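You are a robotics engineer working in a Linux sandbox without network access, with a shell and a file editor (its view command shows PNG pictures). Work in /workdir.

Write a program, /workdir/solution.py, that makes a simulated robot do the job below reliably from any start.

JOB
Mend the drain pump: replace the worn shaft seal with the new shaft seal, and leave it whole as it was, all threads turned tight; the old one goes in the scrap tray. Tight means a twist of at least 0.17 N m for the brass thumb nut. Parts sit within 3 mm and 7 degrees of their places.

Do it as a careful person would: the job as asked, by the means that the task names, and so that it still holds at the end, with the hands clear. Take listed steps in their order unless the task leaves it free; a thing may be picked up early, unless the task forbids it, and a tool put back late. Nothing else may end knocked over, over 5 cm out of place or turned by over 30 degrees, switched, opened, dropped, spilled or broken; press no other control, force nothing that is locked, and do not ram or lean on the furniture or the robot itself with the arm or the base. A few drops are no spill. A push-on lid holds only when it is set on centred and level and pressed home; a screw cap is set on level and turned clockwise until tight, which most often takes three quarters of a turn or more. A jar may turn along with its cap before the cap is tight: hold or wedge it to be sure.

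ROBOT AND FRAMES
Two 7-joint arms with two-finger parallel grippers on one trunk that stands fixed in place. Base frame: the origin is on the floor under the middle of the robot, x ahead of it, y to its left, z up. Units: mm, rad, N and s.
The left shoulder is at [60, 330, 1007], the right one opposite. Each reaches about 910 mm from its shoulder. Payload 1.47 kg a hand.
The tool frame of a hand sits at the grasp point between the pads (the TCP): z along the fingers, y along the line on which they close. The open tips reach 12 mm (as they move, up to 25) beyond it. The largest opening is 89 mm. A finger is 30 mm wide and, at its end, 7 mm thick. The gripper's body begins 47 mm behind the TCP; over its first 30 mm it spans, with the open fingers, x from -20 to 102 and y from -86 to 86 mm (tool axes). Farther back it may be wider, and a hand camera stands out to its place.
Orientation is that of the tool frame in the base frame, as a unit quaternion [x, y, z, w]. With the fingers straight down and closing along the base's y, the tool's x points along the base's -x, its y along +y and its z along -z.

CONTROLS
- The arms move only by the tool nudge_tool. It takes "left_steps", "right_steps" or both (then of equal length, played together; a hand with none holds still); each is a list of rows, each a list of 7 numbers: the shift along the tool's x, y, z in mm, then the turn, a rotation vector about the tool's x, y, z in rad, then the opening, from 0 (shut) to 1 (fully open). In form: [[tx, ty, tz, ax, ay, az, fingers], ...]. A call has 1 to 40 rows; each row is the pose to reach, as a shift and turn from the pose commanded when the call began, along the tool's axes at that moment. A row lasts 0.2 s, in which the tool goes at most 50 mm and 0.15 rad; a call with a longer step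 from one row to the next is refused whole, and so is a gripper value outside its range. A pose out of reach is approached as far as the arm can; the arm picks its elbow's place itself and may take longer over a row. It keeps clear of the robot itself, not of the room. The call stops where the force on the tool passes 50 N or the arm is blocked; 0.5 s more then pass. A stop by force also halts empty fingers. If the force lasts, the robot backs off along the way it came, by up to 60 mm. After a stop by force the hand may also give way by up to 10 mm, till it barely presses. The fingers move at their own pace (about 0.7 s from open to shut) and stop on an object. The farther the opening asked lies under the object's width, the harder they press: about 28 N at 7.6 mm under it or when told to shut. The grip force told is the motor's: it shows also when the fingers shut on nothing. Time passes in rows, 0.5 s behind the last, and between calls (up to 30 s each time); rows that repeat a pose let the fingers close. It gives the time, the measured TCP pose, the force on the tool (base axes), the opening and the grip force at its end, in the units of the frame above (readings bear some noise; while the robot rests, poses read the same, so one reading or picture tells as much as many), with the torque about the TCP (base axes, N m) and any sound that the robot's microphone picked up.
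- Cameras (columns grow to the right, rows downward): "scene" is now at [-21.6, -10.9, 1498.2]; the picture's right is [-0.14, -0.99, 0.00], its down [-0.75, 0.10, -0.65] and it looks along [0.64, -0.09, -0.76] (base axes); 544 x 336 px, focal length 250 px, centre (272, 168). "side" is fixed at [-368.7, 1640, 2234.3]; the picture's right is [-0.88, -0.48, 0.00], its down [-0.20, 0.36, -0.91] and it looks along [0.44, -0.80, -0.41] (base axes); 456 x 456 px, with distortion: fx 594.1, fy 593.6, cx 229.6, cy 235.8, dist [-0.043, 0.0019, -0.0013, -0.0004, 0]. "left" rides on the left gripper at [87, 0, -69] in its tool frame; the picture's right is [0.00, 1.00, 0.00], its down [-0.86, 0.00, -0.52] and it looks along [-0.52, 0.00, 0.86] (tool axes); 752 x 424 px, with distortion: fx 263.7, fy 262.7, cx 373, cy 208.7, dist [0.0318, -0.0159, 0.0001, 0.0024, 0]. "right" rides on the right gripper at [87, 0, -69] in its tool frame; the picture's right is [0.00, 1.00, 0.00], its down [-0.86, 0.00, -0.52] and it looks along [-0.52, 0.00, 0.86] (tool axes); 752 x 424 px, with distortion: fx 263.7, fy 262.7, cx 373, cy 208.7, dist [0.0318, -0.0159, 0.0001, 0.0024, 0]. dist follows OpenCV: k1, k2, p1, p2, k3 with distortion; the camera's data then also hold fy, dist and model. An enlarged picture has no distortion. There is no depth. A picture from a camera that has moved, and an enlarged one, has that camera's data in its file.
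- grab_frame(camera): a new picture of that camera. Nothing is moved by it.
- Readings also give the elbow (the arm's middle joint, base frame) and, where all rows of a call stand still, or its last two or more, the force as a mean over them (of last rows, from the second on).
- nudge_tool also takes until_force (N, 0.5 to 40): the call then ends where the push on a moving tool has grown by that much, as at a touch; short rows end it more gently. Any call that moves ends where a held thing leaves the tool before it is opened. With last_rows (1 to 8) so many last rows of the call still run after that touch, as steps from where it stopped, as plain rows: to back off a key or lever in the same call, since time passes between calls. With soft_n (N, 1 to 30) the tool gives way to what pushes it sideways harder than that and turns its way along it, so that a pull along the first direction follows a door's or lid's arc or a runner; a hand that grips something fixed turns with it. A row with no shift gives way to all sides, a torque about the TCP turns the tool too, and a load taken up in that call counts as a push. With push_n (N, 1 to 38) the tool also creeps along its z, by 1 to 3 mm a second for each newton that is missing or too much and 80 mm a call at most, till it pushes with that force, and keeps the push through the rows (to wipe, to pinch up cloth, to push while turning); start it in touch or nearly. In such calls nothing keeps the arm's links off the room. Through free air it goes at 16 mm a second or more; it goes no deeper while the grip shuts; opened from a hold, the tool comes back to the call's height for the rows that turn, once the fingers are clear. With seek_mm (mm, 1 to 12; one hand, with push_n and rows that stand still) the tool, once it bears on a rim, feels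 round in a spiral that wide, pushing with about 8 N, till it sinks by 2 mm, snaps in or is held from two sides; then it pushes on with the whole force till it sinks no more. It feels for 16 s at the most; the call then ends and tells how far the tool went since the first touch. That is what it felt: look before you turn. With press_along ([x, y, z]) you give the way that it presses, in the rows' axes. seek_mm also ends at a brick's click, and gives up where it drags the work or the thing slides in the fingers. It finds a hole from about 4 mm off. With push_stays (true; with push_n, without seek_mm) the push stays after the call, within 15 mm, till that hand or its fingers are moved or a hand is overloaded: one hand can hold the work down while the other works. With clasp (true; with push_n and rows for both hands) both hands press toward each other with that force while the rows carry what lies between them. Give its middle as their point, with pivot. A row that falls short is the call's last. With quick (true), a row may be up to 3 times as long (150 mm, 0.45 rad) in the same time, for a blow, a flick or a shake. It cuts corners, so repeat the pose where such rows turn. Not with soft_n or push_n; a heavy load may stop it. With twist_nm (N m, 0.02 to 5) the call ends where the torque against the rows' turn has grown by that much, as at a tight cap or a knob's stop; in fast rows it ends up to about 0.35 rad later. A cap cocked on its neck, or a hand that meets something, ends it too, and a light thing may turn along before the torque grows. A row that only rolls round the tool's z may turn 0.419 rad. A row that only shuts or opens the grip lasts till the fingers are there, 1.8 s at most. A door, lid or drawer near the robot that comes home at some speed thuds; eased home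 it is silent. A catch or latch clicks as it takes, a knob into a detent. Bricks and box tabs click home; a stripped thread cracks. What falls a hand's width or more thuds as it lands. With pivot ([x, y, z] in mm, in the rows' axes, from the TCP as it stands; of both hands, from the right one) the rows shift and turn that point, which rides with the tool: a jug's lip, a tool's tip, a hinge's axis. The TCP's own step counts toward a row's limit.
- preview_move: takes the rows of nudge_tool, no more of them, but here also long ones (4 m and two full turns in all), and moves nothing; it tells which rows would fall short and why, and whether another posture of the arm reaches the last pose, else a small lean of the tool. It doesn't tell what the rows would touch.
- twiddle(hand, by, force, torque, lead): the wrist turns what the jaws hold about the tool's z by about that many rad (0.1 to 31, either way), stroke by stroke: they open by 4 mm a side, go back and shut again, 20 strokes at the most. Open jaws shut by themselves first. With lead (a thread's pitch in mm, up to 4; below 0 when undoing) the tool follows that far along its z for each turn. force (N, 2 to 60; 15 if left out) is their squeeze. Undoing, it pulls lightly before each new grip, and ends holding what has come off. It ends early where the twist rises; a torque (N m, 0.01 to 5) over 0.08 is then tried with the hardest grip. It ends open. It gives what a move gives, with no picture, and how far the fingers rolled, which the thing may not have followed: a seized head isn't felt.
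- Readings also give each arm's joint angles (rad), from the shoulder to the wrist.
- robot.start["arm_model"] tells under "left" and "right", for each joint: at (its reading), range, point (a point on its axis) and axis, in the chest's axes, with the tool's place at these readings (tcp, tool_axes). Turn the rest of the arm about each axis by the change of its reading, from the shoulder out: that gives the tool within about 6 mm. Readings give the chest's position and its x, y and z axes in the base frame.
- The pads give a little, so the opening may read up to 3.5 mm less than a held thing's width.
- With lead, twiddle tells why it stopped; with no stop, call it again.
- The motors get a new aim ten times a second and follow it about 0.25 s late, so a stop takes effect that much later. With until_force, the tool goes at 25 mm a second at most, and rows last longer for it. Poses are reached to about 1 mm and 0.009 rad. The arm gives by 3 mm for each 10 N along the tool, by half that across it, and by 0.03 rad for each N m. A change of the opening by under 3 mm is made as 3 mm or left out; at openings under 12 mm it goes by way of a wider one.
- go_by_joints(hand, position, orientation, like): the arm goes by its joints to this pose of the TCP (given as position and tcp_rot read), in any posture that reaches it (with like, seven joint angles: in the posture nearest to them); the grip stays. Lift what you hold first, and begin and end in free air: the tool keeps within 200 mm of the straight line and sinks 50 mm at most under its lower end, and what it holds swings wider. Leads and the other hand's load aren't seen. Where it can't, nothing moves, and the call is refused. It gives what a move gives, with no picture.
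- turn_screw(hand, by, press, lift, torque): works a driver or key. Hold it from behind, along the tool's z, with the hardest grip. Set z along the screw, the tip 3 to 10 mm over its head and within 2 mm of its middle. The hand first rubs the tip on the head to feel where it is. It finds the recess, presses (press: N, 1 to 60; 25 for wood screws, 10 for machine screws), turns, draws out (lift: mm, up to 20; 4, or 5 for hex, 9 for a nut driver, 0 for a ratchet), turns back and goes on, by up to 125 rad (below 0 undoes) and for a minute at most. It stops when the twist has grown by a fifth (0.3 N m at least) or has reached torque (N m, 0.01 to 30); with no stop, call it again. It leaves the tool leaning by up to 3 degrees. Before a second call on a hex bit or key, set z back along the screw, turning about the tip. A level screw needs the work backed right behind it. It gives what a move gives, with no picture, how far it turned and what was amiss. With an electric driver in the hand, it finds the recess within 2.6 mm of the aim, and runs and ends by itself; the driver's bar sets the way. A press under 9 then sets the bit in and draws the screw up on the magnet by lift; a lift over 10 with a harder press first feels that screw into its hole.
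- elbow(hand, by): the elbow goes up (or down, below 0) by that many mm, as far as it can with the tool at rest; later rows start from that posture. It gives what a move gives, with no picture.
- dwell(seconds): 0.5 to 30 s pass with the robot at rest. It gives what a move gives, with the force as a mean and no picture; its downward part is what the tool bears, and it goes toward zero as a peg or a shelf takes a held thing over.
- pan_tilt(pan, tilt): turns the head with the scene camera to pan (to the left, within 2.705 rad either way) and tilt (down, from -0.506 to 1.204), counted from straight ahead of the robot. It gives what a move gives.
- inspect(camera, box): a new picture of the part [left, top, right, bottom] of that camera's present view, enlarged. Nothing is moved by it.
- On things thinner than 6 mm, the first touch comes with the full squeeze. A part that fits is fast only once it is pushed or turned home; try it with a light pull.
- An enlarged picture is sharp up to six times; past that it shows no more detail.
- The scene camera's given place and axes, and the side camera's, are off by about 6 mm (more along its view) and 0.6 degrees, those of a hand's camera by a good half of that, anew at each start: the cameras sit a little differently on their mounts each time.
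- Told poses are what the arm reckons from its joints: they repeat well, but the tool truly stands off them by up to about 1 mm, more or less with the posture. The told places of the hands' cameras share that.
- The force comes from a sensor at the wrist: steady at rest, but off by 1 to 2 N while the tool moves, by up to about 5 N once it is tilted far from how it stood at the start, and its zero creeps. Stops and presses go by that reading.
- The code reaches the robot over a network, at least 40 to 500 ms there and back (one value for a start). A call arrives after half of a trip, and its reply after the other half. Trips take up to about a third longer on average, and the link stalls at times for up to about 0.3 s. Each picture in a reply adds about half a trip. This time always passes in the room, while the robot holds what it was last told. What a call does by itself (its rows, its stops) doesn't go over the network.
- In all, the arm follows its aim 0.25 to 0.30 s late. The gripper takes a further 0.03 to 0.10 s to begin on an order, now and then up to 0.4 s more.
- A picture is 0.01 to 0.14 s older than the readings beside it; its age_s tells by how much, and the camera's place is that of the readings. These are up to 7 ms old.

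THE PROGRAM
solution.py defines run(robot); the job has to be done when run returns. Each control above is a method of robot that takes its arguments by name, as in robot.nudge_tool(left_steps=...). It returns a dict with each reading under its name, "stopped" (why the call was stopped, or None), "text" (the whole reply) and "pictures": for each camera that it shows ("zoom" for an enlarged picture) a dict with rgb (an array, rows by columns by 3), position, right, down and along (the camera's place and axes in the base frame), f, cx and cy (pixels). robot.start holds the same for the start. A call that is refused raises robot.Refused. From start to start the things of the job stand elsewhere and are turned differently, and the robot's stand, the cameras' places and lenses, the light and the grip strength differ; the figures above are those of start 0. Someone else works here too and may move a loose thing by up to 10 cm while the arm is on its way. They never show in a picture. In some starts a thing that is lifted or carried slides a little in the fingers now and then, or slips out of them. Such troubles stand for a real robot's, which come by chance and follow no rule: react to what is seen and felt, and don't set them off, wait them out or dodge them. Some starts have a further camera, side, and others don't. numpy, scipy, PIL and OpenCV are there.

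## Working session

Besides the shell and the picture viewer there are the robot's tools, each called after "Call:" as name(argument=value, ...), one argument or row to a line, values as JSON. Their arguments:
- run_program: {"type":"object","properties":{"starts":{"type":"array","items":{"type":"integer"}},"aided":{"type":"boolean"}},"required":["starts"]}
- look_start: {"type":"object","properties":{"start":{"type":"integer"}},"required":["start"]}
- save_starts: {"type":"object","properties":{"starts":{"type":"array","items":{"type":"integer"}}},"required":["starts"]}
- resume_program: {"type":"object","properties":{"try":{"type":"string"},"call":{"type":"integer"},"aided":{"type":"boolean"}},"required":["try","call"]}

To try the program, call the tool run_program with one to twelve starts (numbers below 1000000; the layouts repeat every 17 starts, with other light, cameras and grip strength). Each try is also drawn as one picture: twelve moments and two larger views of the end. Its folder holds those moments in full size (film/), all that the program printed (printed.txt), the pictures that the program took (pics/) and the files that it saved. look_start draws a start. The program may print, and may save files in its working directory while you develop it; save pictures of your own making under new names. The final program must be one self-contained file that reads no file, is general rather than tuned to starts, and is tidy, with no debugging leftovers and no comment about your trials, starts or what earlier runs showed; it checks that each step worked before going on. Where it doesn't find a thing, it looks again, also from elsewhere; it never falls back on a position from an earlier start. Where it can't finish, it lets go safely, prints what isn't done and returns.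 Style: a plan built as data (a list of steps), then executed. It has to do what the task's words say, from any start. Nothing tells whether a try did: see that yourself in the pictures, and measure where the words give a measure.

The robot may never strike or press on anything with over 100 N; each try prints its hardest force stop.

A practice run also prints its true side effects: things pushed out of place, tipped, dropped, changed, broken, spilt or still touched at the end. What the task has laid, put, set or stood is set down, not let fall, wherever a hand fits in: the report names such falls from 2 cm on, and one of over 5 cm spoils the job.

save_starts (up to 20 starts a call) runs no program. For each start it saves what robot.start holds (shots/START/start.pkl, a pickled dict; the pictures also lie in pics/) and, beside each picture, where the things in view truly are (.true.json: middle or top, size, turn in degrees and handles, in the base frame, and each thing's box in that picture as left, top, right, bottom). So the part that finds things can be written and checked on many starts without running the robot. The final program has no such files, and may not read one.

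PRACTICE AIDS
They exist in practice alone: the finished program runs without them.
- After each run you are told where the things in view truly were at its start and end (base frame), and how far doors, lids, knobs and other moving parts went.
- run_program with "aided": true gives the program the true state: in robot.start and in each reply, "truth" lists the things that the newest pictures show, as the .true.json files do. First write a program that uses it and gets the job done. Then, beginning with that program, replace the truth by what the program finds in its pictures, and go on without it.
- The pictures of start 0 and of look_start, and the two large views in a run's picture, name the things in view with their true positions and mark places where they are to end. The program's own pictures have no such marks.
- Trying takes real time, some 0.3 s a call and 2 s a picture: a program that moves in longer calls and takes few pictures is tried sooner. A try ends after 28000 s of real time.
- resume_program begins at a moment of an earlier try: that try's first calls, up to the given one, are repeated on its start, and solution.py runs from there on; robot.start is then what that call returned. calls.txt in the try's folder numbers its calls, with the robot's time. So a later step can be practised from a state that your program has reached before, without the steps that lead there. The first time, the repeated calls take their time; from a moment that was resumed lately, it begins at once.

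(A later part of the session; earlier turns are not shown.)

View /workdir/tmp/ends035.png

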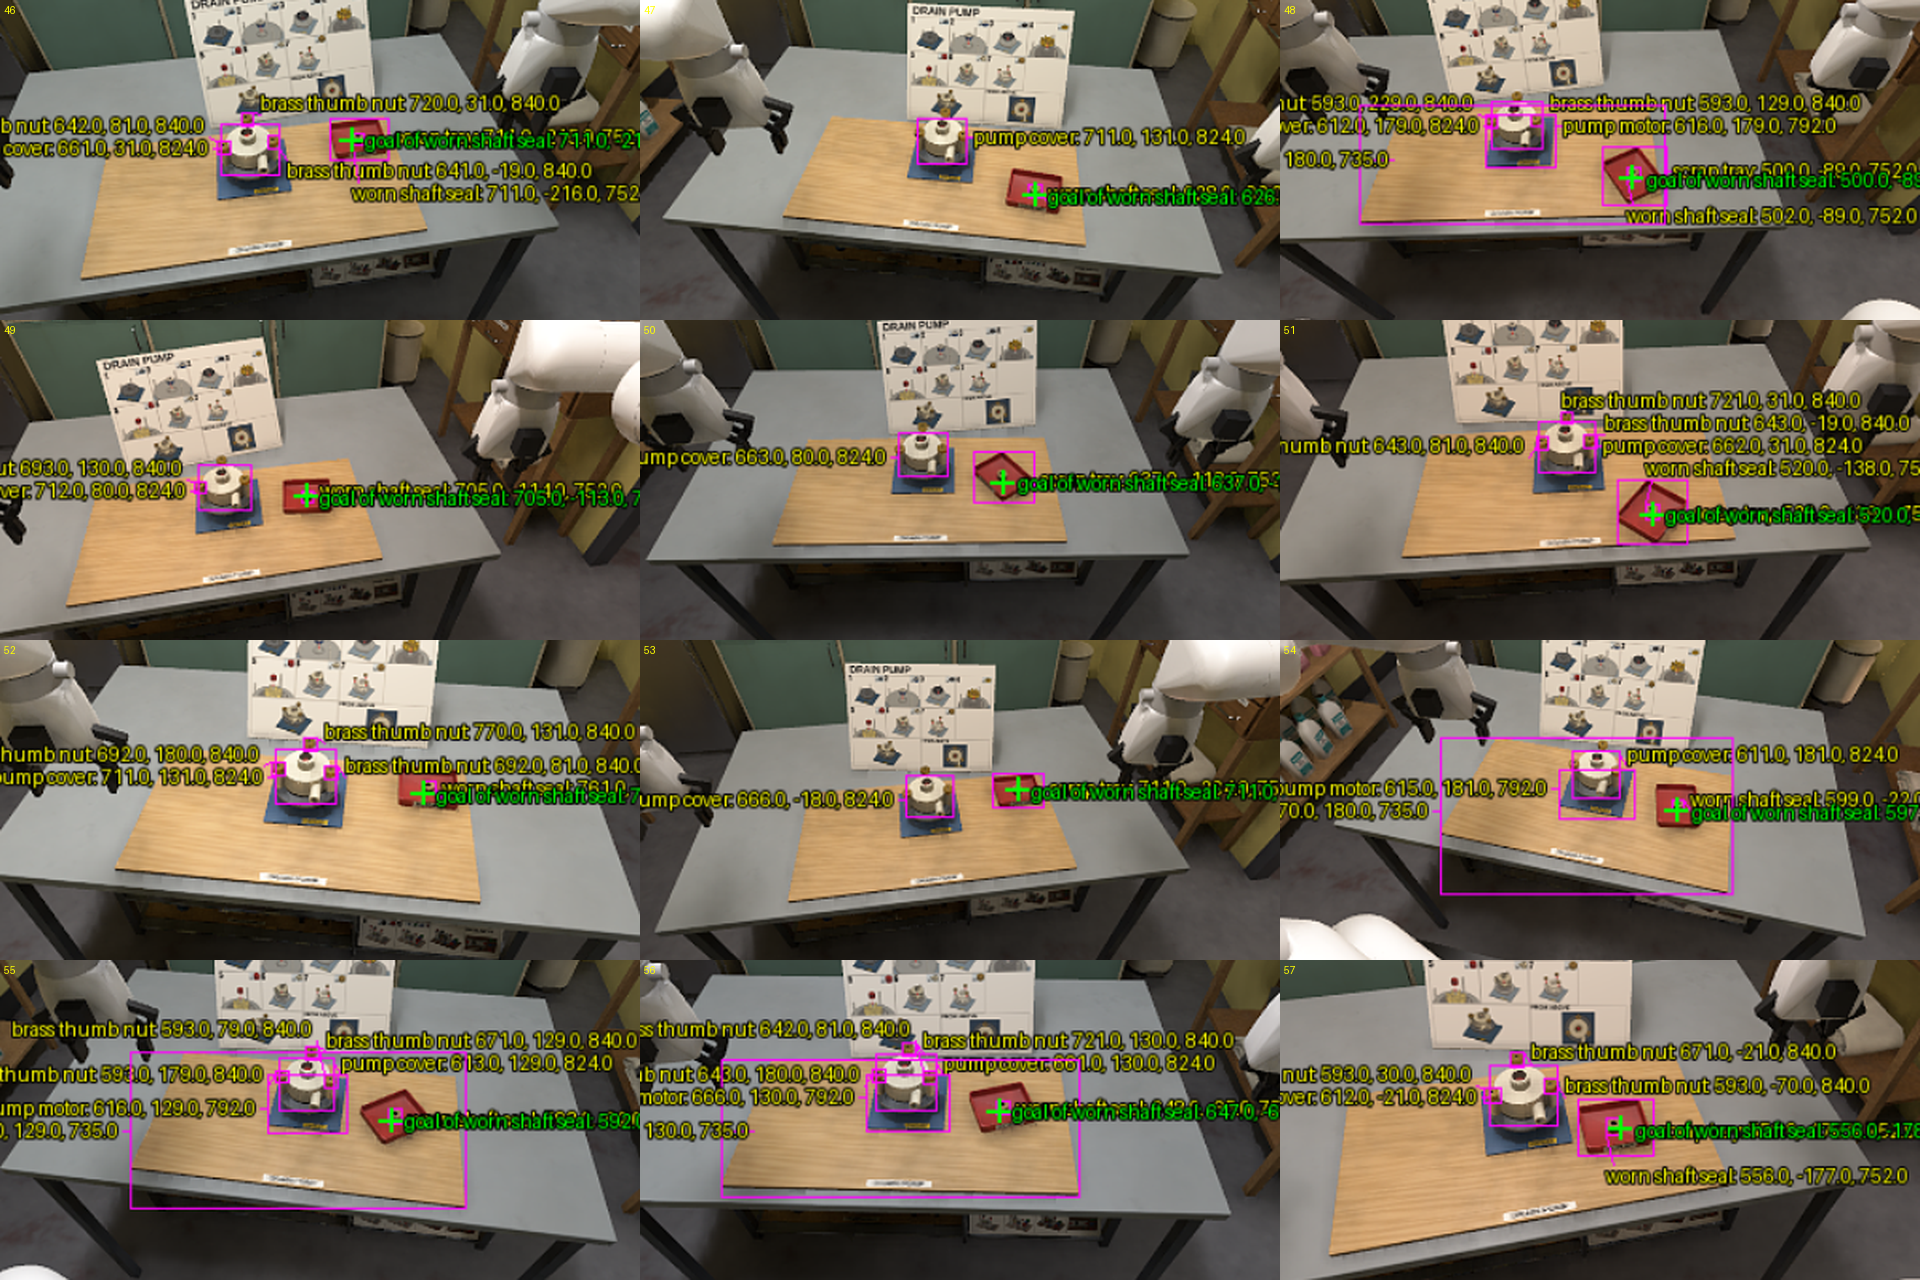

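```bash
cd /workdir && cat src/a_head.py src/f_work.py | head -c 29000
```

```text
"""Mend the drain pump: strip it, swap the shaft seal, and build it up again.

The left hand does all the work on the pump. The right hand holds the loose
pump down while push fits are pulled off, and carries the seals where the left
cannot reach. Lengths are in mm, forces in N and angles in degrees.
"""
from dataclasses import dataclass
from itertools import groupby, product

import cv2
import numpy as np
from scipy.optimize import least_squares
from scipy.spatial.transform import Rotation

UP = np.array([0.0, 0.0, 1.0])


class Trouble(Exception):
    """A step did not work."""


class Missing(Trouble):
    """A part is nowhere to be seen."""


def spun(angle):
    return Rotation.from_euler("z", angle, degrees=True)


def wrap(angle, period=360.0):
    return (angle + period / 2) % period - period / 2


def heading(angle):
    return np.array([np.cos(np.radians(angle)), np.sin(np.radians(angle)), 0.0])


def bearing(vector):
    return float(np.degrees(np.arctan2(vector[1], vector[0])))


def unit(vectors):
    return vectors / np.maximum(np.linalg.norm(vectors, axis=-1, keepdims=True), 1e-9)


def gap(a, b):
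    """Level distance between two points."""
    return float(np.hypot(a[0] - b[0], a[1] - b[1]))


def at_height(point, z):
    return np.array([point[0], point[1], z], float)


@dataclass
class Place:
    """Where an upright thing stands: the middle of its foot, and its turn."""
    foot: np.ndarray
    yaw: float = 0.0

    def point(self, x=0.0, y=0.0, z=0.0):
        return self.foot + spun(self.yaw).apply([x, y, z])


@dataclass
class Pose:
    """How a round thing lies: its middle, and the direction from its foot to its top."""
    middle: np.ndarray
    axis: np.ndarray

    @property
    def lean(self):
        return float(np.degrees(np.arccos(np.clip(self.axis[2], -1, 1))))

    # ---- handling parts

    def shut_on(self, arm, kind, target, yaw, tilt, widths):
        """Comes down round a part and shuts on it; tells whether the jaws stop in a range of widths."""
        self.hover(arm, target, yaw, tilt, kind.opening + 6 * (arm is self.right))
        arm.travel(target + (kind.slack + 8 + abs(tilt) / 6) * UP)
        arm.zero_force()
        if not arm.shift(target - arm.aim, step=5, until_force=6):
            arm.set_jaws(0)
            if min(widths) - 3.5 < arm.width < max(widths) + 2.5:
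                return True
            arm.set_jaws(kind.opening + 6)
        self.rise(arm)
        return False

    def grip(self, arm, name, place, yaw, tilt):
        """Takes hold of an upright part; tells whether it has it."""
        kind = KINDS[name]
        target = tips_at(place.foot + kind.tips * UP, yaw, tilt, kind.width)
        if self.shut_on(arm, kind, target, yaw, tilt, [kind.width]):
            self.take_up(arm, name, place)
        return arm.load is not None

    def grip_in_place(self, name, yaw, tilt):
        self.last_seen[name] = self.seat_of(name).foot
        if not self.grip(self.left, name, self.seat_of(name), yaw, tilt):
            self.fitted.discard(name)
            raise Trouble(f"the {name} is not between the jaws")
        self.fitted.add(name)

    def take_up(self, arm, name, place):
        foot = arm.rotation.inv().apply(place.foot - arm.position) * [1, 0, 1]
        arm.load = Load(name, KINDS[name], foot, place.yaw - arm.yaw, arm.width)
        self.loose.pop(name, None)

    def release(self, arm):
        kind, arm.load = arm.load.kind, None
        arm.relax()
        arm.set_jaws(kind.opening)
        self.rise(arm)

    def pull(self, arm, limit):
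        """Pulls up to a height, hard if the pump is held down; tells whether the hand was held up.
        Far out, the shoulder is strong enough only with the elbow swung down."""
        if not self.pinned:
            return arm.bear(+1, limit, LIGHT_PULL)
        self.press_on_flange()
        held_up = arm.bear(+1, limit, HARD_PULL)
        if held_up:
            arm.move_elbow(-60)
            self.press_on_flange()
            held_up = arm.bear(+1, limit, HARD_PULL)
            arm.move_elbow(60)
        return held_up

    def draw_up(self, arm, height):
        """Pulls the held part straight up until its foot is at a height; lets go of it if it sticks."""
        name, start, foot = arm.load.name, arm.position[2], arm.carried.foot
        if self.pull(arm, start + height - foot[2]):
            arm.bear(-1, start, 2)
            self.release(arm)
            if gap(foot, self.seat_of(name).foot) < 5:
                self.fitted.add(name)
            raise Trouble(f"the {name} does not come off")
        self.fitted.discard(name)

    def pick(self, arm, name, least_tilt=0):
        """Takes a part from the board."""
        for _ in range(4):
            place = self.find(name, arm)
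            stance = self.stance(arm, name, place, least_tilt)
            if stance is None:
                raise Trouble(f"the {arm.side} hand cannot get at the {name}")
            if self.grip(arm, name, place, *stance):
                return
        raise Trouble(f"the {name} could not be gripped")

    def set_down(self, arm, foot, yaw):
        load = arm.load
        target = foot - facing(yaw, arm.tilt).apply(load.foot)
        self.carry(arm, foot, yaw)
        if arm.aim[2] > target[2] + load.kind.slack + 10:
            arm.travel(target + (load.kind.slack + 4) * UP)
        arm.zero_force()
        if not arm.feel_down(target[2] - 12, 2.5) or arm.position[2] > target[2] + load.kind.slack + 1:
            raise Trouble(f"the {load.name} found no footing")
        self.loose[load.name] = Place(foot, yaw + load.yaw)
        self.release(arm)

    def park(self, arm):
        """Leaves the part in a hand on the board."""
        name = arm.load.name
        if name not in PARKING:
            self.unpin()
        yaw = self.home_yaw if arm is self.left else arm.outward(self.pump.point(HAND_OVER_X))
        self.set_down(arm, *self.free_spot(arm, name, [[(yaw, arm.tilt)]]))

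    def best_hold(self, arm, name, pose):
        """The best way to take a part as it lies: the yaw, the tilt, and its waist in the tool frame."""
        kind, bulk, options = KINDS[name], self.bulk(name), []
        waist, floor = kind.along(pose, kind.waist), min(self.board, kind.underside(pose) + 2)
        flanged = kind.girth > kind.width / 2 + 2   # then only its hub fits between the jaws
        grips = list(product((-11, -6, 0, 6, 11), [3]) if flanged else product((-8, 0, 8), (3, 7)))
        for yaw, tilt in product(bearing(pose.axis) + np.arange(0, 360, 15), STEEP_TILTS):
            rotation, twist = facing(yaw, tilt), abs(wrap(yaw - arm.outward(waist)))
            axis = rotation.inv().apply(pose.axis)
            askew, slant = min(abs(axis[1]), np.hypot(axis[0], axis[2])), slant_of(axis)
            if twist > 150 or (abs(axis[1]) > 0.15 and not kind.small) or (flanged and not -35 < slant < 65):
                continue
            cost = righting(axis)[1].lean / 10 + 6 * askew + flanged * abs(slant) / 8 + (abs(tilt) + twist / 2) / 50
            for aside, depth in grips:
                held = np.array([aside, 0, tip_length(kind.width) - depth])
                on_flange = flanged and kind.waist - tip_sag(slant, depth, aside) < kind.tubes[0][3] + 1.5
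                if waist[2] - tip_sag(tilt, depth, aside) > floor + 1 and not on_flange:
                    room = self.room_at(arm, kind, waist - rotation.apply(held), rotation, bulk)
                    if room > 0.3:
                        options.append((cost + 1.5 * max(0, 6 - room) + (abs(aside) - depth) / 4, yaw, tilt, held))
        if not options:
            raise Trouble(f"the {name} lies where the fingers cannot get at it")
        return min(options, key=lambda option: option[0])[1:]

    def stand_up(self, name, pose):
        """Takes a part as it lies, turns it as far toward upright as the hand can, and sets it on the board."""
        kind, arm = KINDS[name], self.handy(pose.middle)
        yaw, tilt, held = self.best_hold(arm, name, pose)
        end_tilt, landed = righting(facing(yaw, tilt).inv().apply(pose.axis))
        again, across = [], 0.0
        if landed.lean > 25:
            again, across = [STEEP_TILTS[0], STEEP_TILTS[-1]], wrap(bearing(landed.axis), 180)
        yaws = arm.outward(self.pump.point(HAND_OVER_X)) + np.array([0, 45, -45])
        spot, end_yaw = self.free_spot(arm, name, [[(y - across, end_tilt), *product([y], again)] for y in yaws])
        target = kind.along(pose, kind.waist) - facing(yaw, tilt).apply(held)
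        widths = [kind.height, np.hypot(kind.width, kind.height)] if kind.small else [kind.width]
        if not self.shut_on(arm, kind, target, yaw, tilt, widths):
            return
        sag = max(tip_sag(end_tilt, tip_length(kind.width) - held[2], held[0]),
                  kind.along(landed, kind.waist)[2] - kind.underside(landed))
        arm.load = Load(name, kind, held - sag * facing(0, end_tilt).inv().apply(UP), 0.0, arm.width)
        if gap(pose.middle, self.pump.foot) < 56 + kind.girth:
            self.draw_up(arm, self.board + STUD_TOP + kind.girth)
        top = max(self.clear_height(kind) + 10, arm.aim[2])
        arm.reaches(at_height(arm.aim, top))
        arm.travel(at_height(spot - facing(end_yaw, end_tilt).apply(arm.load.foot), top), end_yaw, end_tilt)
        self.set_down(arm, spot, end_yaw)
        del self.loose[name]

    def bring(self, name, tilt, yaw):
        """Fetches a part and holds it, true in the fingers, over its seat."""
        kind, arm = KINDS[name], self.left
        place = self.loose.get(name) or self.find(name)
        if self.stance(arm, name, place, tilt, tilt) is None:
            self.pick(self.right, name)
            self.park(self.right)
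        for tries_left in (2, 1, 0):
            self.pick(arm, name, tilt)
            if kind.period:
                yaw = self.home_yaw + wrap(self.pump.yaw - arm.load.yaw - self.home_yaw, kind.period)
            self.carry(arm, self.seat_of(name).foot, yaw)
            if not tries_left or self.sits_true(arm):
                return
            self.park(arm)

    def offer(self, name):
        """Lowers the held part onto its shaft or studs, feeling round if it is caught on top."""
        kind, arm = KINDS[name], self.left
        mouth = at_height(self.seat_of(name).foot, self.board + kind.mouth) - arm.aim_rotation.apply(arm.load.foot)
        arm.travel(mouth + 8 * UP)
        arm.zero_force()
        offsets = [np.zeros(3)] + [1.3 * heading(a) for a in (0, 180, 60, 240, 120, 300)]
        for offset in offsets + [2.6 * heading(a) for a in range(0, 360, 45)]:
            if not arm.reaches(mouth + offset + 3 * UP):
                break
            arm.feel_down(mouth[2] - 6, 12 if kind.straddle else 6)
            if arm.position[2] < mouth[2] - 2.5:
                return
            arm.relax()
        raise Trouble(f"the {name} does not go on")

    def proudness(self, name):
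        """How far the held part's foot stands above its seat."""
        return self.left.carried.foot[2] - self.seat_of(name).foot[2]

    def lean(self, point, top, opening, margin=10):
        """The least tilt with which the left hand works at a point of the pump, up to a height."""
        for tilt in TILTS:
            tcp = at_height(tips_at(point, self.home_yaw, tilt, opening), top)
            if self.left.spare_reach(tcp, facing(self.home_yaw, tilt)) > margin:
                return tilt
        raise Trouble("the pump is out of reach")

    def touch_top(self, top, above, below, opening, force, stance=None):
        """Brings the finger tips down on something; gives how far over the expected top they stopped."""
        arm = self.left
        yaw, tilt = stance or (self.home_yaw, self.lean(top, self.clear_height(), opening, 3))
        target = tips_at(top, yaw, tilt, opening)
        self.hover(arm, target, yaw, tilt, opening)
        arm.travel(target + above * UP)
        arm.zero_force()
        if not arm.feel_down(target[2] - below, force):
            raise Trouble("the finger tips met nothing")
        return arm.position[2] - target[2]

    def pin(self):
        """The right hand holds the pump down by the front of its flange."""
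        if self.pinned:
            return
        arm, yaw, tilt = self.right, self.pump.yaw + 15, -35
        rotation = facing(yaw, tilt)
        contact = self.pump.point(z=FLANGE_TOP) - 60 * heading(yaw)
        target = contact - rotation.apply([15, 0, tip_length(0)])
        self.rise(self.left)
        if gap(self.left.position, self.pump.foot) < 120:
            self.hover(self.left, self.pump.point(*PARKING["cover"]), self.home_yaw, 0)
        self.rest(arm)
        arm.set_jaws(0)
        arm.repose(target + rotation.apply([0, 0, -140]), yaw, tilt, HOLDING_POSTURE)
        self.pinned = True
        arm.travel(target + rotation.apply([0, 0, -4]) + 6 * UP)
        arm.zero_force()
        if not arm.feel_down(target[2] - 6, 3):
            raise Trouble("the right hand did not find the flange")

    def press_on_flange(self):
        if not self.right.bear(-1, self.right.position[2] - 6, HOLD_DOWN):
            raise Trouble("the right hand is off the flange")

    def unpin(self):
        if self.pinned:
            arm, self.pinned = self.right, False
            arm.bear(+1, arm.position[2] + 4, LIGHT_PULL)
            arm.resync()
            arm.reaches(arm.aim + arm.aim_rotation.apply([0, 0, -110]) + 100 * heading(self.pump.yaw - 90))
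            self.rest(arm)

    # ---- nuts

    def nut_stroke(self, name):
        """The tilt and half stroke with which the left hand reaches round a nut."""
        arm, seat = self.left, self.seat_of(name).foot
        for tilt, half in STROKES:
            yaws = arm.outward(seat) + np.array([-half, half])
            if all(arm.spare_reach(tips_at(seat + 32 * UP, yaw, tilt, NUT.width), facing(yaw, tilt)) > 6
                   for yaw in yaws):
                return tilt, half
        raise Trouble(f"the {name} is out of reach")

    def nut_angle(self, name):
        arm = self.left
        return arm.roll if abs(arm.tilt) < 2 else wrap(arm.yaw - arm.outward(self.seat_of(name).foot))

    def swing(self, name, angle, jaws, rise=0.0, step=23.0, then=None, **options):
        """Turns the hand about a nut's axis; gives the angle made and whether a twist stopped it."""
        arm, before = self.left, self.nut_angle(name)
        if abs(arm.tilt) < 2:
            rows = arm.swing_rows(angle, None, jaws, rise, step)
        else:
            rows = arm.swing_rows(angle, self.seat_of(name).foot, jaws, rise, min(step, 20))
            options["quick"] = step > 8
        stopped = arm.send(rows + ([] if then is None else [(*rows[-1][:2], then)]), **options)
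        if stopped and "torque" not in stopped:
            raise Trouble(f"turning the {name} was stopped: {stopped}")
        return self.nut_angle(name) - before, bool(stopped)

    def leave_nut(self, name, tilt, angle, lift, then=None):
        """Lets go of a nut that stands lift above its seat, and swings round it to an angle."""
        arm = self.left
        arm.load = None
        tips = self.seat_of(name).foot + (NUT.tips + lift) * UP
        arm.travel(tips_at(tips, arm.yaw, tilt, NUT.width), tilt=tilt, jaws=NUT.opening)
        self.swing(name, angle - self.nut_angle(name), NUT.opening, then=then)

    def regrip_nut(self, name, tilt, angle, lift):
        self.leave_nut(name, tilt, angle, lift, then=NUT.width - 12)
        if abs(self.left.width - NUT.width) > 3:
            raise Trouble(f"the {name} is not between the jaws")

    def grip_nut(self, name):
        self.locate_pump()
        tilt, half = self.nut_stroke(name)
        self.grip_in_place(name, self.left.outward(self.seat_of(name).foot), tilt)
        self.left.load = None
        return tilt, half

    # ---- the steps of the plan

    def get_ready(self):
        self.straighten(self.right)
        self.straighten(self.left)

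    def find_pump(self):
        for x, y in FIRST_LOOKS:
            middle = np.array([x, y, np.median(BENCH_HEIGHTS)])
            place, share = spot_pump(self.look_over(self.left, middle), middle, BENCH_HEIGHTS)
            if share > 0.33:
                self.pump = place
                return
        raise Trouble("the pump is not to be seen")

    def measure_pump(self):
        """Calibrates the left camera on the pump, and takes the pump's height by touch."""
        arm = self.left
        views = self.look_round_pump(arm, self.home_yaw)
        mount, place, share = calibrate(views, self.pump)
        if share < 0.33 or abs(place.yaw - self.pump.yaw) > 4:
            self.find_pump()
            raise Trouble("the pictures of the pump do not agree")
        arm.mount, self.pump = mount, place
        error = self.touch_top(self.pump.point(z=PUMP_TOP), 25, 25, 16, 3)
        self.pump.foot[2] += error
        arm.mount[:3] += views[0].axes @ (error * UP)
        arm.relax()
        self.rise(arm)

    def survey(self):
        """Calibrates the right camera on the pump, and finds the tray and the new seal."""
        arm = self.right
        mount, _, share = calibrate(self.look_round_pump(arm, arm.outward(self.pump.foot)), self.pump)
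        if share > 0.25:
            arm.mount = mount
        self.locate_tray()
        self.find("new seal", arm)

    def unscrew(self, name):
        arm = self.left
        if name not in self.fitted:
            self.recover(name)
        if name not in self.fitted:
            return
        tilt, half = self.grip_nut(name)
        turns = tried = 0.0
        while turns < 14:
            self.regrip_nut(name, tilt, -half, min(turns * PITCH, 6))
            turns += self.swing(name, 2 * half, arm.jaws)[0] / 360
            if turns - tried > 0.55 and turns > 3:
                tried, height = turns, arm.position[2]
                arm.shift(5 * UP, still=2)
                if arm.position[2] - height > 2.2 and arm.force[2] - arm.tare[2] > -3:
                    break
        else:
            raise Trouble(f"the {name} does not come off")
        foot = arm.position + arm.rotation.apply([0, 0, tip_length(NUT.width)])
        self.take_up(arm, name, Place(foot - (NUT.tips + tip_sag(tilt)) * UP))
        self.fitted.remove(name)
        arm.shift(10 * UP)
        self.swing(name, -self.nut_angle(name), arm.jaws)
        self.park(arm)

    def take_off(self, name):
        kind, arm = KINDS[name], self.left
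        if name not in self.fitted:
            self.recover(name)
        if name not in self.fitted:
            return
        if not kind.straddle:
            self.unpin()
        self.locate_pump()
        if kind.straddle and not self.pinned:
            self.pin()
            self.locate_pump()
        self.grip_in_place(name, self.home_yaw, self.lean(self.seat_of(name).foot, self.clear_height(kind), kind.width))
        self.draw_up(arm, self.board + kind.mouth + 4)
        self.park(arm)

    def recover(self, name):
        """After a slip on the way from the pump: the part lies loose, or else it is back where it was."""
        try:
            self.find(name)
        except Missing:
            self.fitted.add(name)

    def is_scrapped(self, name):
        self.locate_tray()
        if not self.confirm(name):
            middle = self.seek(name).middle
            if self.in_tray(middle):
                self.loose[name] = Place(at_height(middle, self.board + TRAY_FLOOR))
        return name in self.loose and self.in_tray(self.loose[name].foot)

    def scrap(self, name):
        if self.is_scrapped(name):
            return
        floor = Place(self.tray.point(z=TRAY_FLOOR))
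        arm = self.left if self.stance(self.left, name, floor, 0, 0) else self.right
        stance = self.stance(arm, name, floor)
        if stance is None:
            raise Trouble("the scrap tray is out of reach")
        self.pick(arm, name, stance[1])
        self.set_down(arm, floor.foot, (self.stance(arm, name, floor, arm.tilt, arm.tilt) or stance)[0])
        if not self.is_scrapped(name):
            raise Trouble(f"the {name} is not in the tray")

    def put_on(self, name):
        kind, arm = KINDS[name], self.left
        self.locate_pump()
        seat, proud = self.seat_of(name), kind.mouth - kind.seat
        arm.heard.clear()
        if name not in self.fitted:
            self.bring(name, self.lean(seat.foot, self.clear_height(kind), kind.width), self.home_yaw)
            self.offer(name)
            arm.feel_down(arm.position[2] - self.proudness(name) - 4, 18 if kind.straddle else 6)
            proud = self.proudness(name)
            if proud > 2 and not kind.straddle:
                raise Trouble(f"the {name} does not go down")
            self.fitted.add(name)
            self.release(arm)
        if kind.straddle:
            self.press_home(name, max(proud, 0))

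    def press_home(self, name, proud):
        """Presses a push fit with the finger tips, as hard as it needs, and checks its height."""
        kind, arm = KINDS[name], self.left
        proud = self.touch_top(self.seat_of(name).point(z=kind.height), proud + 10, 5, kind.straddle, 22)
        home = arm.position[2] - proud
        for force in (29, 36):
            if arm.position[2] - home > 0.8 or (name == "cap" and not arm.heard):
                arm.bear(-1, home - 5, force)
        proud = arm.position[2] - home
        arm.relax()
        self.rise(arm)
        if proud > 2:
            raise Trouble(f"the {name} stands {proud:.1f} mm proud")

    def screw_on(self, name):
        """Starts a nut and runs it down until it is snug."""
        arm = self.left
        if name in self.fitted:
            self.unscrew(name)
        self.locate_pump()
        tilt, half = self.nut_stroke(name)
        seat = self.seat_of(name)
        self.bring(name, tilt, arm.outward(seat.foot))
        tilt = round(arm.tilt)
        arm.travel(at_height(arm.aim, arm.aim[2] - self.proudness(name) + 22))
        self.swing(name, half - self.nut_angle(name), arm.jaws)
        self.offer(name)
        arm.feel_down(arm.position[2] - self.proudness(name), 3)
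        lift, turns = min(self.proudness(name), 7), 0.0
        self.fitted.add(name)
        while turns < 9:
            angle, snug = self.swing(name, -2 * half, arm.jaws, rise=-1.5 * (turns > 0), twist_nm=SEATED_TWIST)
            turns += max(-angle / 360, 0.1)
            if snug and turns > 4.5:
                break
            self.regrip_nut(name, tilt, half, max(lift - turns * PITCH, 0))
        self.leave_nut(name, tilt, 0, 0)
        proud = self.touch_top(seat.point(z=NUT.height), 12, 6, 12, 3, (arm.outward(seat.foot), tilt))
        arm.relax()
        self.rise(arm)
        if proud > 2.5:
            raise Trouble(f"the {name} has not run down its stud")

    def tighten(self, name):
        """Turns a nut on in short steps, reading at rest what twist it stands up to."""
        arm = self.left
        tilt, half = self.grip_nut(name)
        half, twists = min(half, 48), [0.0, 0.0]
        steps = int(2 * half / TIGHTENING_STEP)
        for count in range(32):
            if count % steps == 0:
                self.regrip_nut(name, tilt, half, 0)
            self.swing(name, -TIGHTENING_STEP, 0, step=4)
            twists = sorted([*twists, arm.twist_about(self.seat_of(name).foot)])[-2:]
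            if twists[0] >= FULL_TWIST:
                break
        self.leave_nut(name, tilt, 0, 0)
        self.rise(arm)
        if twists[0] < LEAST_TWIST:
            raise Trouble(f"the {name} is not tight")
        print(f"The {name} stands up to a twist of {twists[0]:.2f} N m.")

    def finish(self):
        self.locate_pump()
        self.stand_clear()

    def stand_clear(self):
        self.make_safe()
        self.rest(self.left)
        self.rest(self.right)

    def make_safe(self):
        """Leaves both hands empty and above the work."""
        for arm in (self.left, self.right):
            if arm is self.right:
                self.unpin()
            if arm.load:
                arm.relax()
                if gap(arm.carried.foot, self.seat_of(arm.load.name).foot) < 10:
                    self.draw_up(arm, self.board + arm.load.kind.mouth + arm.load.kind.slack)
                self.park(arm)
            elif self.pump and arm.position[2] < self.clear_height() - 3:
                arm.relax()
                arm.set_jaws(min(arm.width + 10, FULL_OPENING))
                self.rise(arm)


PLAN = [
    (Job.get_ready,),
    (Job.find_pump,),
    (Job.measure_pump,),
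    (Job.survey,),
    *[(Job.unscrew, nut) for nut in STUDS],
    *[(Job.take_off, part) for part in ("cover", "cap", "impeller", "back plate", "worn seal")],
    (Job.scrap, "worn seal"),
    *[(Job.put_on, part) for part in ("new seal", "back plate", "impeller", "cap", "cover")],
    *[(Job.screw_on, nut) for nut in STUDS],
    *[(Job.tighten, nut) for nut in STUDS],
    (Job.finish,),
]
ATTEMPTS = 6


def describe(step):
    return " ".join([step[0].__name__.replace("_", " "), *step[1:]])


def attempt(job, action, *arguments):
    """Runs an action; tells whether it worked."""
    try:
        action(job, *arguments)
        return True
    except (Trouble, job.robot.Refused) as trouble:
        print(f"{describe((action, *arguments))}: {trouble}")
        return False


def carry_out(job, step):
    """Tries a step a few times, with empty hands each time; tells whether it was done."""
    for _ in range(ATTEMPTS):
        if attempt(job, *step):
            return True
        if not any(attempt(job, Job.make_safe) for _ in range(3)):
            break
    return False


def run(robot):
    job = Job(robot)
    for number, step in enumerate(PLAN):
        if not carry_out(job, step):
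            attempt(job, Job.stand_clear)
            print("Not done: " + "; ".join(describe(left_over) for left_over in PLAN[number:]))
            return
    print("The pump is mended.")
```

```bash
cd /workdir && head -5 runs/035_start53/calls.txt | cut -c1-250; ls runs/035_start53/pics | grep png | tr '\n' ' '; echo; ls runs/035_start49/pics | grep png | tr '\n' ' '; echo; cat src/d_arm.py
```

```text
1 3.8 s go_by_joints
2 4.8 s nudge_tool
3 8.8 s go_by_joints
4 9.9 s nudge_tool
5 12.5 s nudge_tool
000_left.png 000_right.png 000_scene.png 000_side.png 008_left.png 011_left.png 012_zoom.png 015_left.png 016_zoom.png 020_left.png 021_zoom.png 037_right.png 038_zoom.png 041_right.png 042_zoom.png 044_right.png 045_zoom.png 049_right.png 051_right.png 054_right.png 056_right.png 057_zoom.png 061_right.png 062_zoom.png 064_right.png 065_zoom.png 070_left.png 071_zoom.png 1041_left.png 1042_zoom.png 1044_left.png 1045_zoom.png 1057_left.png 1058_zoom.png 1130_left.png 1131_zoom.png 1134_left.png 1135_zoom.png 1147_left.png 1148_zoom.png 1236_left.png 1237_zoom.png 1253_left.png 1254_zoom.png 1277_left.png 1278_zoom.png 128_left.png 1294_left.png 1295_zoom.png 129_zoom.png 182_left.png 183_zoom.png 289_left.png 290_zoom.png 321_left.png 322_zoom.png 334_left.png 335_zoom.png 365_left.png 366_zoom.png 420_left.png 421_zoom.png 432_left.png 433_zoom.png 480_left.png 481_zoom.png 491_left.png 492_zoom.png 536_left.png 537_zoom.png 547_left.png 548_zoom.png 607_left.png 608_zoom.png 636_left.png 637_zoom.png 647_left.png 648_zoom.png 697_right.png 702_left.png 703_zoom.png 706_right.png 707_zoom.png 726_right.png 728_right.png 729_zoom.png 732_left.png 733_zoom.png 737_right.png 738_zoom.png 758_left.png 759_zoom.png 771_left.png 772_zoom.png 812_left.png 813_zoom.png 815_left.png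 816_zoom.png 828_left.png 829_zoom.png 842_left.png 843_zoom.png 845_left.png 846_zoom.png 858_left.png 859_zoom.png 905_left.png 906_zoom.png 908_left.png 909_zoom.png 921_left.png 922_zoom.png 954_left.png 955_zoom.png 957_left.png 958_zoom.png 968_left.png 969_zoom.png 981_left.png 982_zoom.png 984_left.png 985_zoom.png 997_left.png 998_zoom.png 
000_left.png 000_right.png 000_scene.png 000_side.png 007_left.png 010_left.png 011_zoom.png 013_left.png 014_zoom.png 018_left.png 019_zoom.png 033_right.png 034_zoom.png 037_right.png 038_zoom.png 042_right.png 043_zoom.png 046_right.png 049_right.png 051_right.png 053_right.png 054_zoom.png 058_right.png 059_zoom.png 062_right.png 063_zoom.png 067_left.png 068_zoom.png 1000_zoom.png 1041_left.png 1042_zoom.png 1044_left.png 1045_zoom.png 1057_left.png 1058_zoom.png 1158_left.png 1159_zoom.png 1179_left.png 1180_zoom.png 1205_left.png 1206_zoom.png 124_left.png 1259_left.png 125_zoom.png 1260_zoom.png 179_left.png 180_zoom.png 301_left.png 302_zoom.png 332_left.png 333_zoom.png 344_left.png 345_zoom.png 374_left.png 375_zoom.png 418_left.png 419_zoom.png 447_left.png 448_zoom.png 460_left.png 461_zoom.png 473_left.png 475_left.png 478_right.png 479_zoom.png 481_right.png 482_zoom.png 485_right.png 486_zoom.png 488_right.png 489_zoom.png 492_left.png 494_left.png 498_right.png 499_zoom.png 502_right.png 503_zoom.png 507_left.png 509_left.png 512_right.png 514_right.png 517_left.png 518_zoom.png 520_left.png 521_zoom.png 558_right.png 560_right.png 562_right.png 563_zoom.png 566_right.png 567_zoom.png 570_left.png 572_left.png 574_left.png 575_zoom.png 582_left.png 583_zoom.png 586_right.png 589_right.png 591_right.png 592_zoom.png 595_right.png 596_zoom.png 598_right.png 600_right.png 602_right.png 603_zoom.png 605_right.png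 606_zoom.png 609_left.png 611_left.png 614_right.png 615_zoom.png 617_right.png 618_zoom.png 622_left.png 623_zoom.png 625_left.png 626_zoom.png 628_left.png 629_zoom.png 632_right.png 635_left.png 636_zoom.png 639_right.png 640_zoom.png 660_right.png 662_right.png 663_zoom.png 666_left.png 667_zoom.png 670_right.png 671_zoom.png 690_left.png 691_zoom.png 704_left.png 705_zoom.png 761_left.png 762_zoom.png 764_left.png 765_zoom.png 777_left.png 778_zoom.png 791_left.png 792_zoom.png 794_left.png 795_zoom.png 807_left.png 808_zoom.png 848_left.png 849_zoom.png 851_left.png 852_zoom.png 864_left.png 865_zoom.png 897_left.png 898_zoom.png 900_left.png 901_zoom.png 911_left.png 912_zoom.png 924_left.png 925_zoom.png 927_left.png 928_zoom.png 940_left.png 941_zoom.png 983_left.png 984_zoom.png 986_left.png 987_zoom.png 999_left.png 

# ---------------------------------------------------------------- one arm

DOWN = Rotation.from_quat([0, 1, 0, 0])
FULL_OPENING = 88.8
POSTURES = {"left": [0.65, -0.35, -0.25, 2.0, -0.1, 1.45, 0.0],
            "right": [1.0, -0.4, -0.35, 2.0, -0.1, 1.5, 0.0]}
HOLDING_POSTURE = [1.3, 0.5, -0.6, 1.9, 0.0, 0.35, -2.6]   # the right arm's, when it holds the pump down
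WRIST_BEHIND, WRIST_ASIDE, ARM_LENGTH = 247.0, 76.0, 648.8
ROLL_LIMIT = 163.0
STEEP_TILTS = range(-30, 61, 10)   # all that the hand can tilt close to the board
STIFFNESS = 1.5   # N per mm that the aim lies past a contact


def facing(yaw, tilt=0.0):
    """Fingers down. The camera is on the far side at yaw 180; tilt swings the fingers toward it."""
    return spun(yaw) * DOWN * Rotation.from_euler("y", tilt, degrees=True)


def tip_length(opening):
    return float(np.interp(opening, [0, 10, 25, 40, 60, 89], [24.3, 25, 25, 23.9, 21.2, 12.2]))


def tip_sag(tilt, depth=0.0, aside=0.0):
    """How far the fingers' lowest corner is under a point depth inside their tips and aside from their middle."""
    cosine, sine, _ = heading(tilt)
    return 15 * abs(sine) + depth * cosine + aside * sine


def tips_at(point, yaw, tilt, opening):
    """The TCP that puts the finger tips over a point, their lowest corner at its height."""
    return point + tip_sag(tilt) * UP - facing(yaw, tilt).apply([0, 0, tip_length(opening)])


def slant_of(axis):
    """For a part's axis in the tool frame: its angle to the fingers, counted like the hand's tilt."""
    return float(np.degrees(np.arctan2(axis[0], -axis[2])))


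def righting(axis):
    """For a part's axis in the tool frame: the tilt that stands it up best, and how it then lies."""
    tilt = np.clip(slant_of(axis), STEEP_TILTS[0], STEEP_TILTS[-1])
    return tilt, Pose(np.zeros(3), facing(0, tilt).apply(axis))


def hand_shape(opening):
    """Points on the underside of the gripper, in its tool frame."""
    half, tip = opening / 2, tip_length(opening)
    finger = [(half, tip), (half + 8, tip), (half + 15, tip - 15), (half + 24, -10), (half + 40, -35)]
    points = [(x, s * y, z) for x in (-15, 0, 15) for s in (-1, 1) for y, z in finger]
    for z, back in ((-47, -20), (-77, -48)):
        points += [(x, y, z) for x in np.linspace(back, 104, 7) for y in np.linspace(-half - 42, half + 42, 7)]
    return np.array(points + list(product((-55, 55), (-55, 0, 55), (-130, -190, -250))), float)


@dataclass
class Load:
    """A part in a hand: its foot in the tool frame, its turn from the hand's yaw, and the jaws' width."""
    name: str
    kind: Kind
    foot: np.ndarray
    yaw: float
    width: float


class Arm:
    """Moves one hand. Rows count from the commanded pose, so that pose (the aim) is tracked here."""

    def __init__(self, robot, side, latest, last_seen):
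        self.robot, self.side, self.latest, self.last_seen = robot, side, latest, last_seen
        self.shoulder = np.add(latest["chest position"], robot.start["arm_model"][side]["point"][0])
        self.mount = np.zeros(6)
        self.jaws = min(self.width, FULL_OPENING)
        self.load = None
        self.tare = np.zeros(3)
        self.heard = []
        self.resync()

    def reading(self, name):
        return self.latest[f"{self.side}_{name}"]

    @property
    def position(self):
        return np.array(self.reading("position"), float)

    @property
    def rotation(self):
        return Rotation.from_quat(self.reading("tcp_rot"))

    @property
    def width(self):
        return self.reading("grip_width")

    @property
    def force(self):
        return np.array(self.latest.get(f"{self.side}_mean force", self.reading("contact_force")), float)

    @property
    def roll(self):
        """The wrist's angle from the middle of its range, anticlockwise from above."""
        return np.degrees(self.reading("joint angles")[6]) * (1 if self.side == "left" else -1)

    @property
    def contorted(self):
        """The upper arm has swivelled round, which cuts the arm's reach."""
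        return abs(self.reading("joint angles")[2]) > 1.0

    @property
    def yaw(self):
        return bearing(self.aim_rotation.apply([0, 1, 0])) - 90

    @property
    def tilt(self):
        return float(np.degrees(np.arcsin(self.aim_rotation.apply(UP) @ heading(self.yaw + 180))))

    @property
    def carried(self):
        """Where the held part is."""
        return Place(self.position + self.rotation.apply(self.load.foot), self.yaw + self.load.yaw)

    def twist_about(self, point):
        """The torque on the hand about the upright through a point, in N m."""
        return self.reading("ft_torque")[2] + np.cross(self.position - point, self.force - self.tare)[2] / 1000

    def outward(self, point):
        """The yaw that puts the camera on the side away from the shoulder."""
        return bearing(point - self.shoulder) + 180

    def spare_reach(self, position, rotation):
        along = rotation.apply(UP)
        wrist = position - WRIST_BEHIND * along - self.shoulder
        return ARM_LENGTH - np.hypot(wrist @ along, np.linalg.norm(np.cross(wrist, along)) - WRIST_ASIDE)

    def resync(self):
        self.aim, self.aim_rotation, self.doubt = self.position, self.rotation, 0.15

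    def call(self, control, **arguments):
        reply = getattr(self.robot, control)(**arguments)
        if f"{self.side}_position" in reply:
            self.latest.clear()
            self.latest.update(reply)
        self.heard += [line for line in reply["text"].splitlines() if line.startswith("heard")]
        return reply

    def send(self, rows, **options):
        """Plays rows of (shift, turn, opening); gives why they were stopped, if they were."""
        steps = [[*map(float, shift), *map(float, turn), min(1.0, float(jaws) / FULL_OPENING)]
                 for shift, turn, jaws in rows]
        stopped = self.call("nudge_tool", **{f"{self.side}_steps": steps}, **options)["stopped"]
        shift, turn, self.jaws = rows[-1]
        path = self.aim_rotation.apply(shift)
        if not stopped:
            self.aim, self.aim_rotation = self.aim + path, self.aim_rotation * Rotation.from_rotvec(turn)
        elif "row's line" in stopped and path.any():
            self.aim = self.aim + path * ((self.position - self.aim) @ path) / (path @ path)
        else:
            self.resync()
        if self.load:
            self.last_seen[self.load.name] = self.carried.foot
            if self.width < self.load.width - 5 or "left the tool" in (stopped or ""):
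                name, self.load = self.load.name, None
                raise Trouble(f"the {name} slipped out of the fingers")
        return stopped

    def shift(self, by, step=40.0, still=1, **options):
        """A straight move without turning."""
        count = max(1, int(np.ceil(np.linalg.norm(by) / step)))
        by = self.aim_rotation.inv().apply(by)
        rows = [(by * min(i / count, 1), np.zeros(3), self.jaws) for i in range(1, count + still + 1)]
        return self.send(rows, **options)

    def set_jaws(self, opening):
        self.send([(np.zeros(3), np.zeros(3), opening)] * 3)

    def swing_rows(self, angle, axis, jaws, rise=0.0, step=23.0):
        """Rows that turn the hand about an upright axis, or roll it if axis is None."""
        back = self.aim_rotation.inv()
        upright = -UP if axis is None else back.apply(UP)
        lever = np.zeros(3) if axis is None else at_height(self.aim - axis, 0)
        count = max(1, int(np.ceil(abs(angle) / step)))
        return [(back.apply(spun(a).apply(lever) - lever) + rise * upright, np.radians(a) * upright, jaws)
                for a in np.linspace(0, angle, count + 1)[0 if rise else 1:]]

    def turn_to(self, yaw, position):
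        """The turn that gives a yaw at a position and keeps the wrist within its range."""
        turn = wrap(yaw - self.yaw)
        roll_now = self.roll + wrap(self.yaw - self.outward(self.aim) - self.roll)
        roll_then = wrap(yaw - self.outward(position))
        return turn + 360 * round((roll_then - roll_now - turn) / 360)

    def travel(self, position, yaw=None, tilt=None, jaws=None):
        if not self.reaches(position, yaw, tilt, jaws):
            raise Trouble(f"the {self.side} hand cannot get to {np.round(position)}")

    def reaches(self, position, yaw=None, tilt=None, jaws=None):
        """Goes straight through free air to a pose; tells whether it got there."""
        tilt = self.tilt if tilt is None else tilt
        jaws = self.jaws if jaws is None or self.load else jaws
        keep_roll = yaw is None
        yaw = self.yaw if keep_roll else yaw
        for _ in range(4):
            turn = wrap(yaw - self.yaw) if keep_roll else self.turn_to(yaw, position)
            if abs(turn) > 90 and abs(self.tilt) < 1 and not self.load:
                self.send(self.swing_rows(turn - np.sign(turn) * 45, None, self.jaws))
                turn = wrap(yaw - self.yaw)
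            self.glide(position, turn, tilt, jaws)
            miss, twist = self.position - self.aim, self.rotation * self.aim_rotation.inv()
            if np.linalg.norm(self.position - position) < 1.7 and twist.magnitude() < 0.025:
                gain = self.doubt / (self.doubt + 0.12)
                self.aim = self.aim + gain * miss
                self.aim_rotation = Rotation.from_rotvec(gain * twist.as_rotvec()) * self.aim_rotation
                self.doubt *= 1 - gain
                return True
            self.resync()
        return False

    def repose(self, position, yaw, tilt, posture):
        """Goes by the joints to a pose, in the posture nearest to a given one."""
        self.call("go_by_joints", hand=self.side, position=position.tolist(),
                  orientation=facing(yaw, tilt).as_quat().tolist(), like=posture)
        self.resync()
        self.travel(position, yaw, tilt)

    def glide(self, position, turn, tilt, jaws):
        start, yaw, lean = self.aim, self.yaw, self.tilt
        length = np.linalg.norm(position - start)
        count = int(np.ceil(max(1, length / 40, np.hypot(turn, tilt - lean) / 7.5)))
        poses = [(start + s * (position - start), facing(yaw + s * turn, lean + s * (tilt - lean)))
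                 for s in np.linspace(0, 1, count + 1)[1:]]
        poses.append(poses[-1])
        self.doubt += 0.004 + (0.002 * length) ** 2
        for first in range(0, len(poses), 22):
            back = self.aim_rotation.inv()
            stopped = self.send([(back.apply(p - self.aim), (back * r).as_rotvec(), jaws)
                                 for p, r in poses[first:first + 22]])
            if stopped:
                raise Trouble(f"the {self.side} hand was stopped on its way: {stopped}")

    def zero_force(self):
        self.shift(np.zeros(3), still=2)
        self.tare = self.force

    def bear(self, way, limit, force):
        """Pushes down (way -1) or pulls up (+1), giving way sideways, until the TCP
        passes the height limit or meets the force. Tells whether it was held up."""
        for _ in range(45):
            felt = self.force - self.tare
            missing = force + way * felt[2]
            if missing < 1:
                return True
            if way * (self.position[2] - limit) >= 0:
                return False
            aside = np.clip(0.35 * felt[:2], -1.5, 1.5)
            if self.shift(np.array([*aside, way * np.clip(missing / STIFFNESS, 1, 4.5)]), still=2):
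                break
        return True

    def feel_down(self, limit, force):
        """Sinks gently to a touch, then bears on with a force. Tells whether it met that force."""
        depth = self.aim[2] - limit
        if depth > 0 and self.shift(-depth * UP, step=max(2.5, depth / 38), still=0, until_force=3):
            self.shift(-1.5 * UP, still=2)
        return self.bear(-1, limit + 1, force)

    def relax(self):
        """Takes the load off the hand where it stands."""
        self.shift(self.position - self.aim, step=10, still=2)

    def move_elbow(self, by):
        self.relax()
        self.call("elbow", hand=self.side, by=by)
        self.resync()

    def grab(self):
        picture = self.call("grab_frame", camera=self.side)["pictures"][self.side]
        return View(picture, self.position, self.mount)

    def zoom(self, foot, radius, height):
        """An enlarged picture of an upright cylinder of space."""
        wide = self.grab()
        rows, columns = wide.rgb.shape[:2]
        u, v = wide.pixels(foot + outline_of(ring(radius, 0), ring(min(radius, 72), height))[:, :3])
        top = np.clip(min(v.min(), v.mean() - 60), 0, rows - 120)
        left = np.clip(min(u.min(), u.mean() - 60), 0, columns - 120)
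        box = [left, top, np.clip(u.max(), left + 120, columns), np.clip(v.max(), top + 120, rows)]
        picture = self.call("inspect", camera=self.side, box=[int(edge) for edge in box])["pictures"]["zoom"]
        view = View({**picture, "rgb": cv2.GaussianBlur(picture["rgb"], (0, 0), 0.7)}, self.position, self.mount)
        view.wood = wide.wood
        return view
```

```bash
cd /workdir && cat src/b_kit.py | head -120; grep -n "def " src/e_job.py
```

```text
# ---------------------------------------------------------------- the kit
# An outline is an array of edge points: x, y, z from the thing's foot, the
# outward normal, and 1 where the edge shows only on the side facing the camera.

def ring(radius, z, middle=(0, 0), near_side=False):
    count = int(np.clip(3 * radius, 16, 72))
    return np.array([[*(heading(a) * radius + [*middle, z]), *heading(a), near_side]
                     for a in np.linspace(0, 360, count, endpoint=False)])


def spokes(angles, offset, span, z, count):
    """Straight edges that lie offset from the axis, one facing each of the angles."""
    return np.array([[*(heading(a) * offset + heading(a + 90) * t + z * UP), *heading(a), False]
                     for a in angles for t in np.linspace(*span, count)])


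def outline_of(*edges):
    return np.vstack(edges)


# Colour tests; each channel is given as a share of the same channel of the board's wood.

def is_yellow(r, g, b):
    return g > 0.75 * r + 0.3 * b


def is_brassy(r, g, b):
    return is_yellow(r, g, b) | ((b < 0.82 * r) & (g > 0.8 * r)) | (g > 1.12)


def is_red(r, g, b):
    return g < 0.72 * r


def is_brown(r, g, b):
    return (g > 0.6 * r) & (g < 0.91 * r) & (b < r)


def is_pale(r, g, b):
    return (b > 1.2 * r) & (b < 1.67 * r) & (g > 0.5)


def is_white_or_blue(r, g, b):
    return (b > 1.2 * r) & ((b > 1.35) | (b > 2.9 * r))


def is_dark(r, g, b):
    return (r < 0.5) & (b > 1.2 * r) & (b < 2 * r)


def block(radius, top, middle=(0, 0), half=(0, 0)):
    """Room that a thing takes up to a height: all within radius of a rectangle, or of a point."""
    return (*middle, *half, radius, top)


@dataclass
class Kind:
    outline: np.ndarray   # its edges when upright
    tubes: list           # its round shape, as a stack of (bore radius, radius, from, to)
    colour: object
    radius: float         # of all of it
    seat: float           # height of its foot above the board when in the pump
    mouth: float          # the same where it is caught if offered off-centre
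    width: float          # between the jaws
    opening: float        # to come down round it
    tips: float           # height of the finger tips above its foot when gripped upright
    waist: float          # height on its axis at which it is gripped when it lies anyhow
    period: float = 0.0   # turn after which it fits again; 0 if it is round
    straddle: float = 0.0  # a push fit is pressed home by the finger tips at this opening
    extras: tuple = ()    # blocks that stand out from its round shape

    @property
    def height(self):
        return self.tubes[-1][3]

    @property
    def girth(self):
        return max(tube[1] for tube in self.tubes)

    @property
    def slack(self):
        """How far it can slide down in the fingers and still be held."""
        return self.height - self.tips

    @property
    def small(self):
        return self.girth < 20

    @property
    def blocks(self):
        return [block(radius, top) for _, radius, _, top in self.tubes] + list(self.extras)

    def along(self, pose, height):
        return pose.middle + (height - self.height / 2) * pose.axis

    def underside(self, pose):
        """The height of its lowest point."""
        sine = np.linalg.norm(pose.axis[:2])
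        return min(self.along(pose, z)[2] - radius * sine for _, radius, *ends in self.tubes for z in ends)


SQUARE = (0, 90, 180, 270)
VANES = range(0, 360, 45)
STUDS = {"left nut": (-23.0, 50.0), "right nut": (-23.0, -50.0), "far nut": (55.0, 0.0)}
BASE_TOP, FLANGE_TOP, STUD_TOP, PUMP_TOP = 8.0, 48.0, 104.0, 114.0
PITCH = 1.0
TRAY_FLOOR, TRAY_RIM, TRAY_SIZE = 4.0, 24.0, (120.0, 100.0)
BOARD = (-215.0, 125.0, -330.0, 330.0)   # its x and y limits round the pump

SEAL = outline_of(ring(13, 16), ring(5.75, 16), ring(12.3, 0, near_side=True))
NUT = Kind(outline_of(ring(12.15, 16), ring(3.25, 16)), [(4.25, 7.5, 0, 5), (3, 12.3, 5, 16)], is_brassy,
           radius=12.5, seat=92, mouth=STUD_TOP, width=24.6, opening=34, tips=2.5, waist=10.5)
KINDS = {
    **dict.fromkeys(STUDS, NUT),
    "cover": Kind(outline_of(ring(46, 38), ring(17, 60), ring(12.9, 60),
                             *[ring(r, 38, stud) for stud in STUDS.values() for r in (3.5, 7.9)]),
                  [(12.9, 46, 0, 38), (12.9, 17, 38, 60)], is_pale,
                  radius=78, seat=54, mouth=STUD_TOP, width=34, opening=50, tips=42.5, waist=47, period=360,
                  extras=(block(4, 34, (-50, -25), (20, 8)), *[block(9, 38, stud) for stud in STUDS.values()])),
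21:    def __init__(self, robot):
32:    def board(self):
36:    def home_yaw(self):
39:    def seat_of(self, name):
42:    def known_parts(self, without):
48:    def clear_height(self, kind=None):
53:    def rise(self, arm):
59:    def make_way(self, arm):
68:    def within_reach(arm, position, rotation, margin=10):
74:    def resting_place(arm):
77:    def rest(self, arm):
84:    def straighten(self, arm):
91:    def hover(self, arm, position, yaw, tilt, jaws=None):
100:    def bulk(self, without=None):
107:    def headroom(self, arm, foot, yaw, bulk):
115:    def carry(self, arm, foot, yaw):
132:    def room_at(self, arm, kind, tcp, rotation, bulk):
139:    def room(self, arm, kind, foot, yaw, tilt, bulk):
143:    def stance(self, arm, name, place, least_tilt=0, most_tilt=25):
158:    def free_spot(self, arm, name, stances):
180:    def in_tray(self, point):
186:    def look_over(self, arm, middle):
193:    def look_at(self, arm, foot, radius, height, jaws=None):
202:    def look_round_pump(self, arm, middle_yaw):
211:    def sweep(self, first=None):
218:    def locate_pump(self):
237:    def locate_tray(self):
245:    def handy(self, point):
249:    def confirm(self, name, arm=None):
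262:    def could_be(self, name, point):
272:    def examine(self, name, point):
286:    def seek(self, name):
303:    def find(self, name, arm=None):
323:    def sits_true(self, arm):
```

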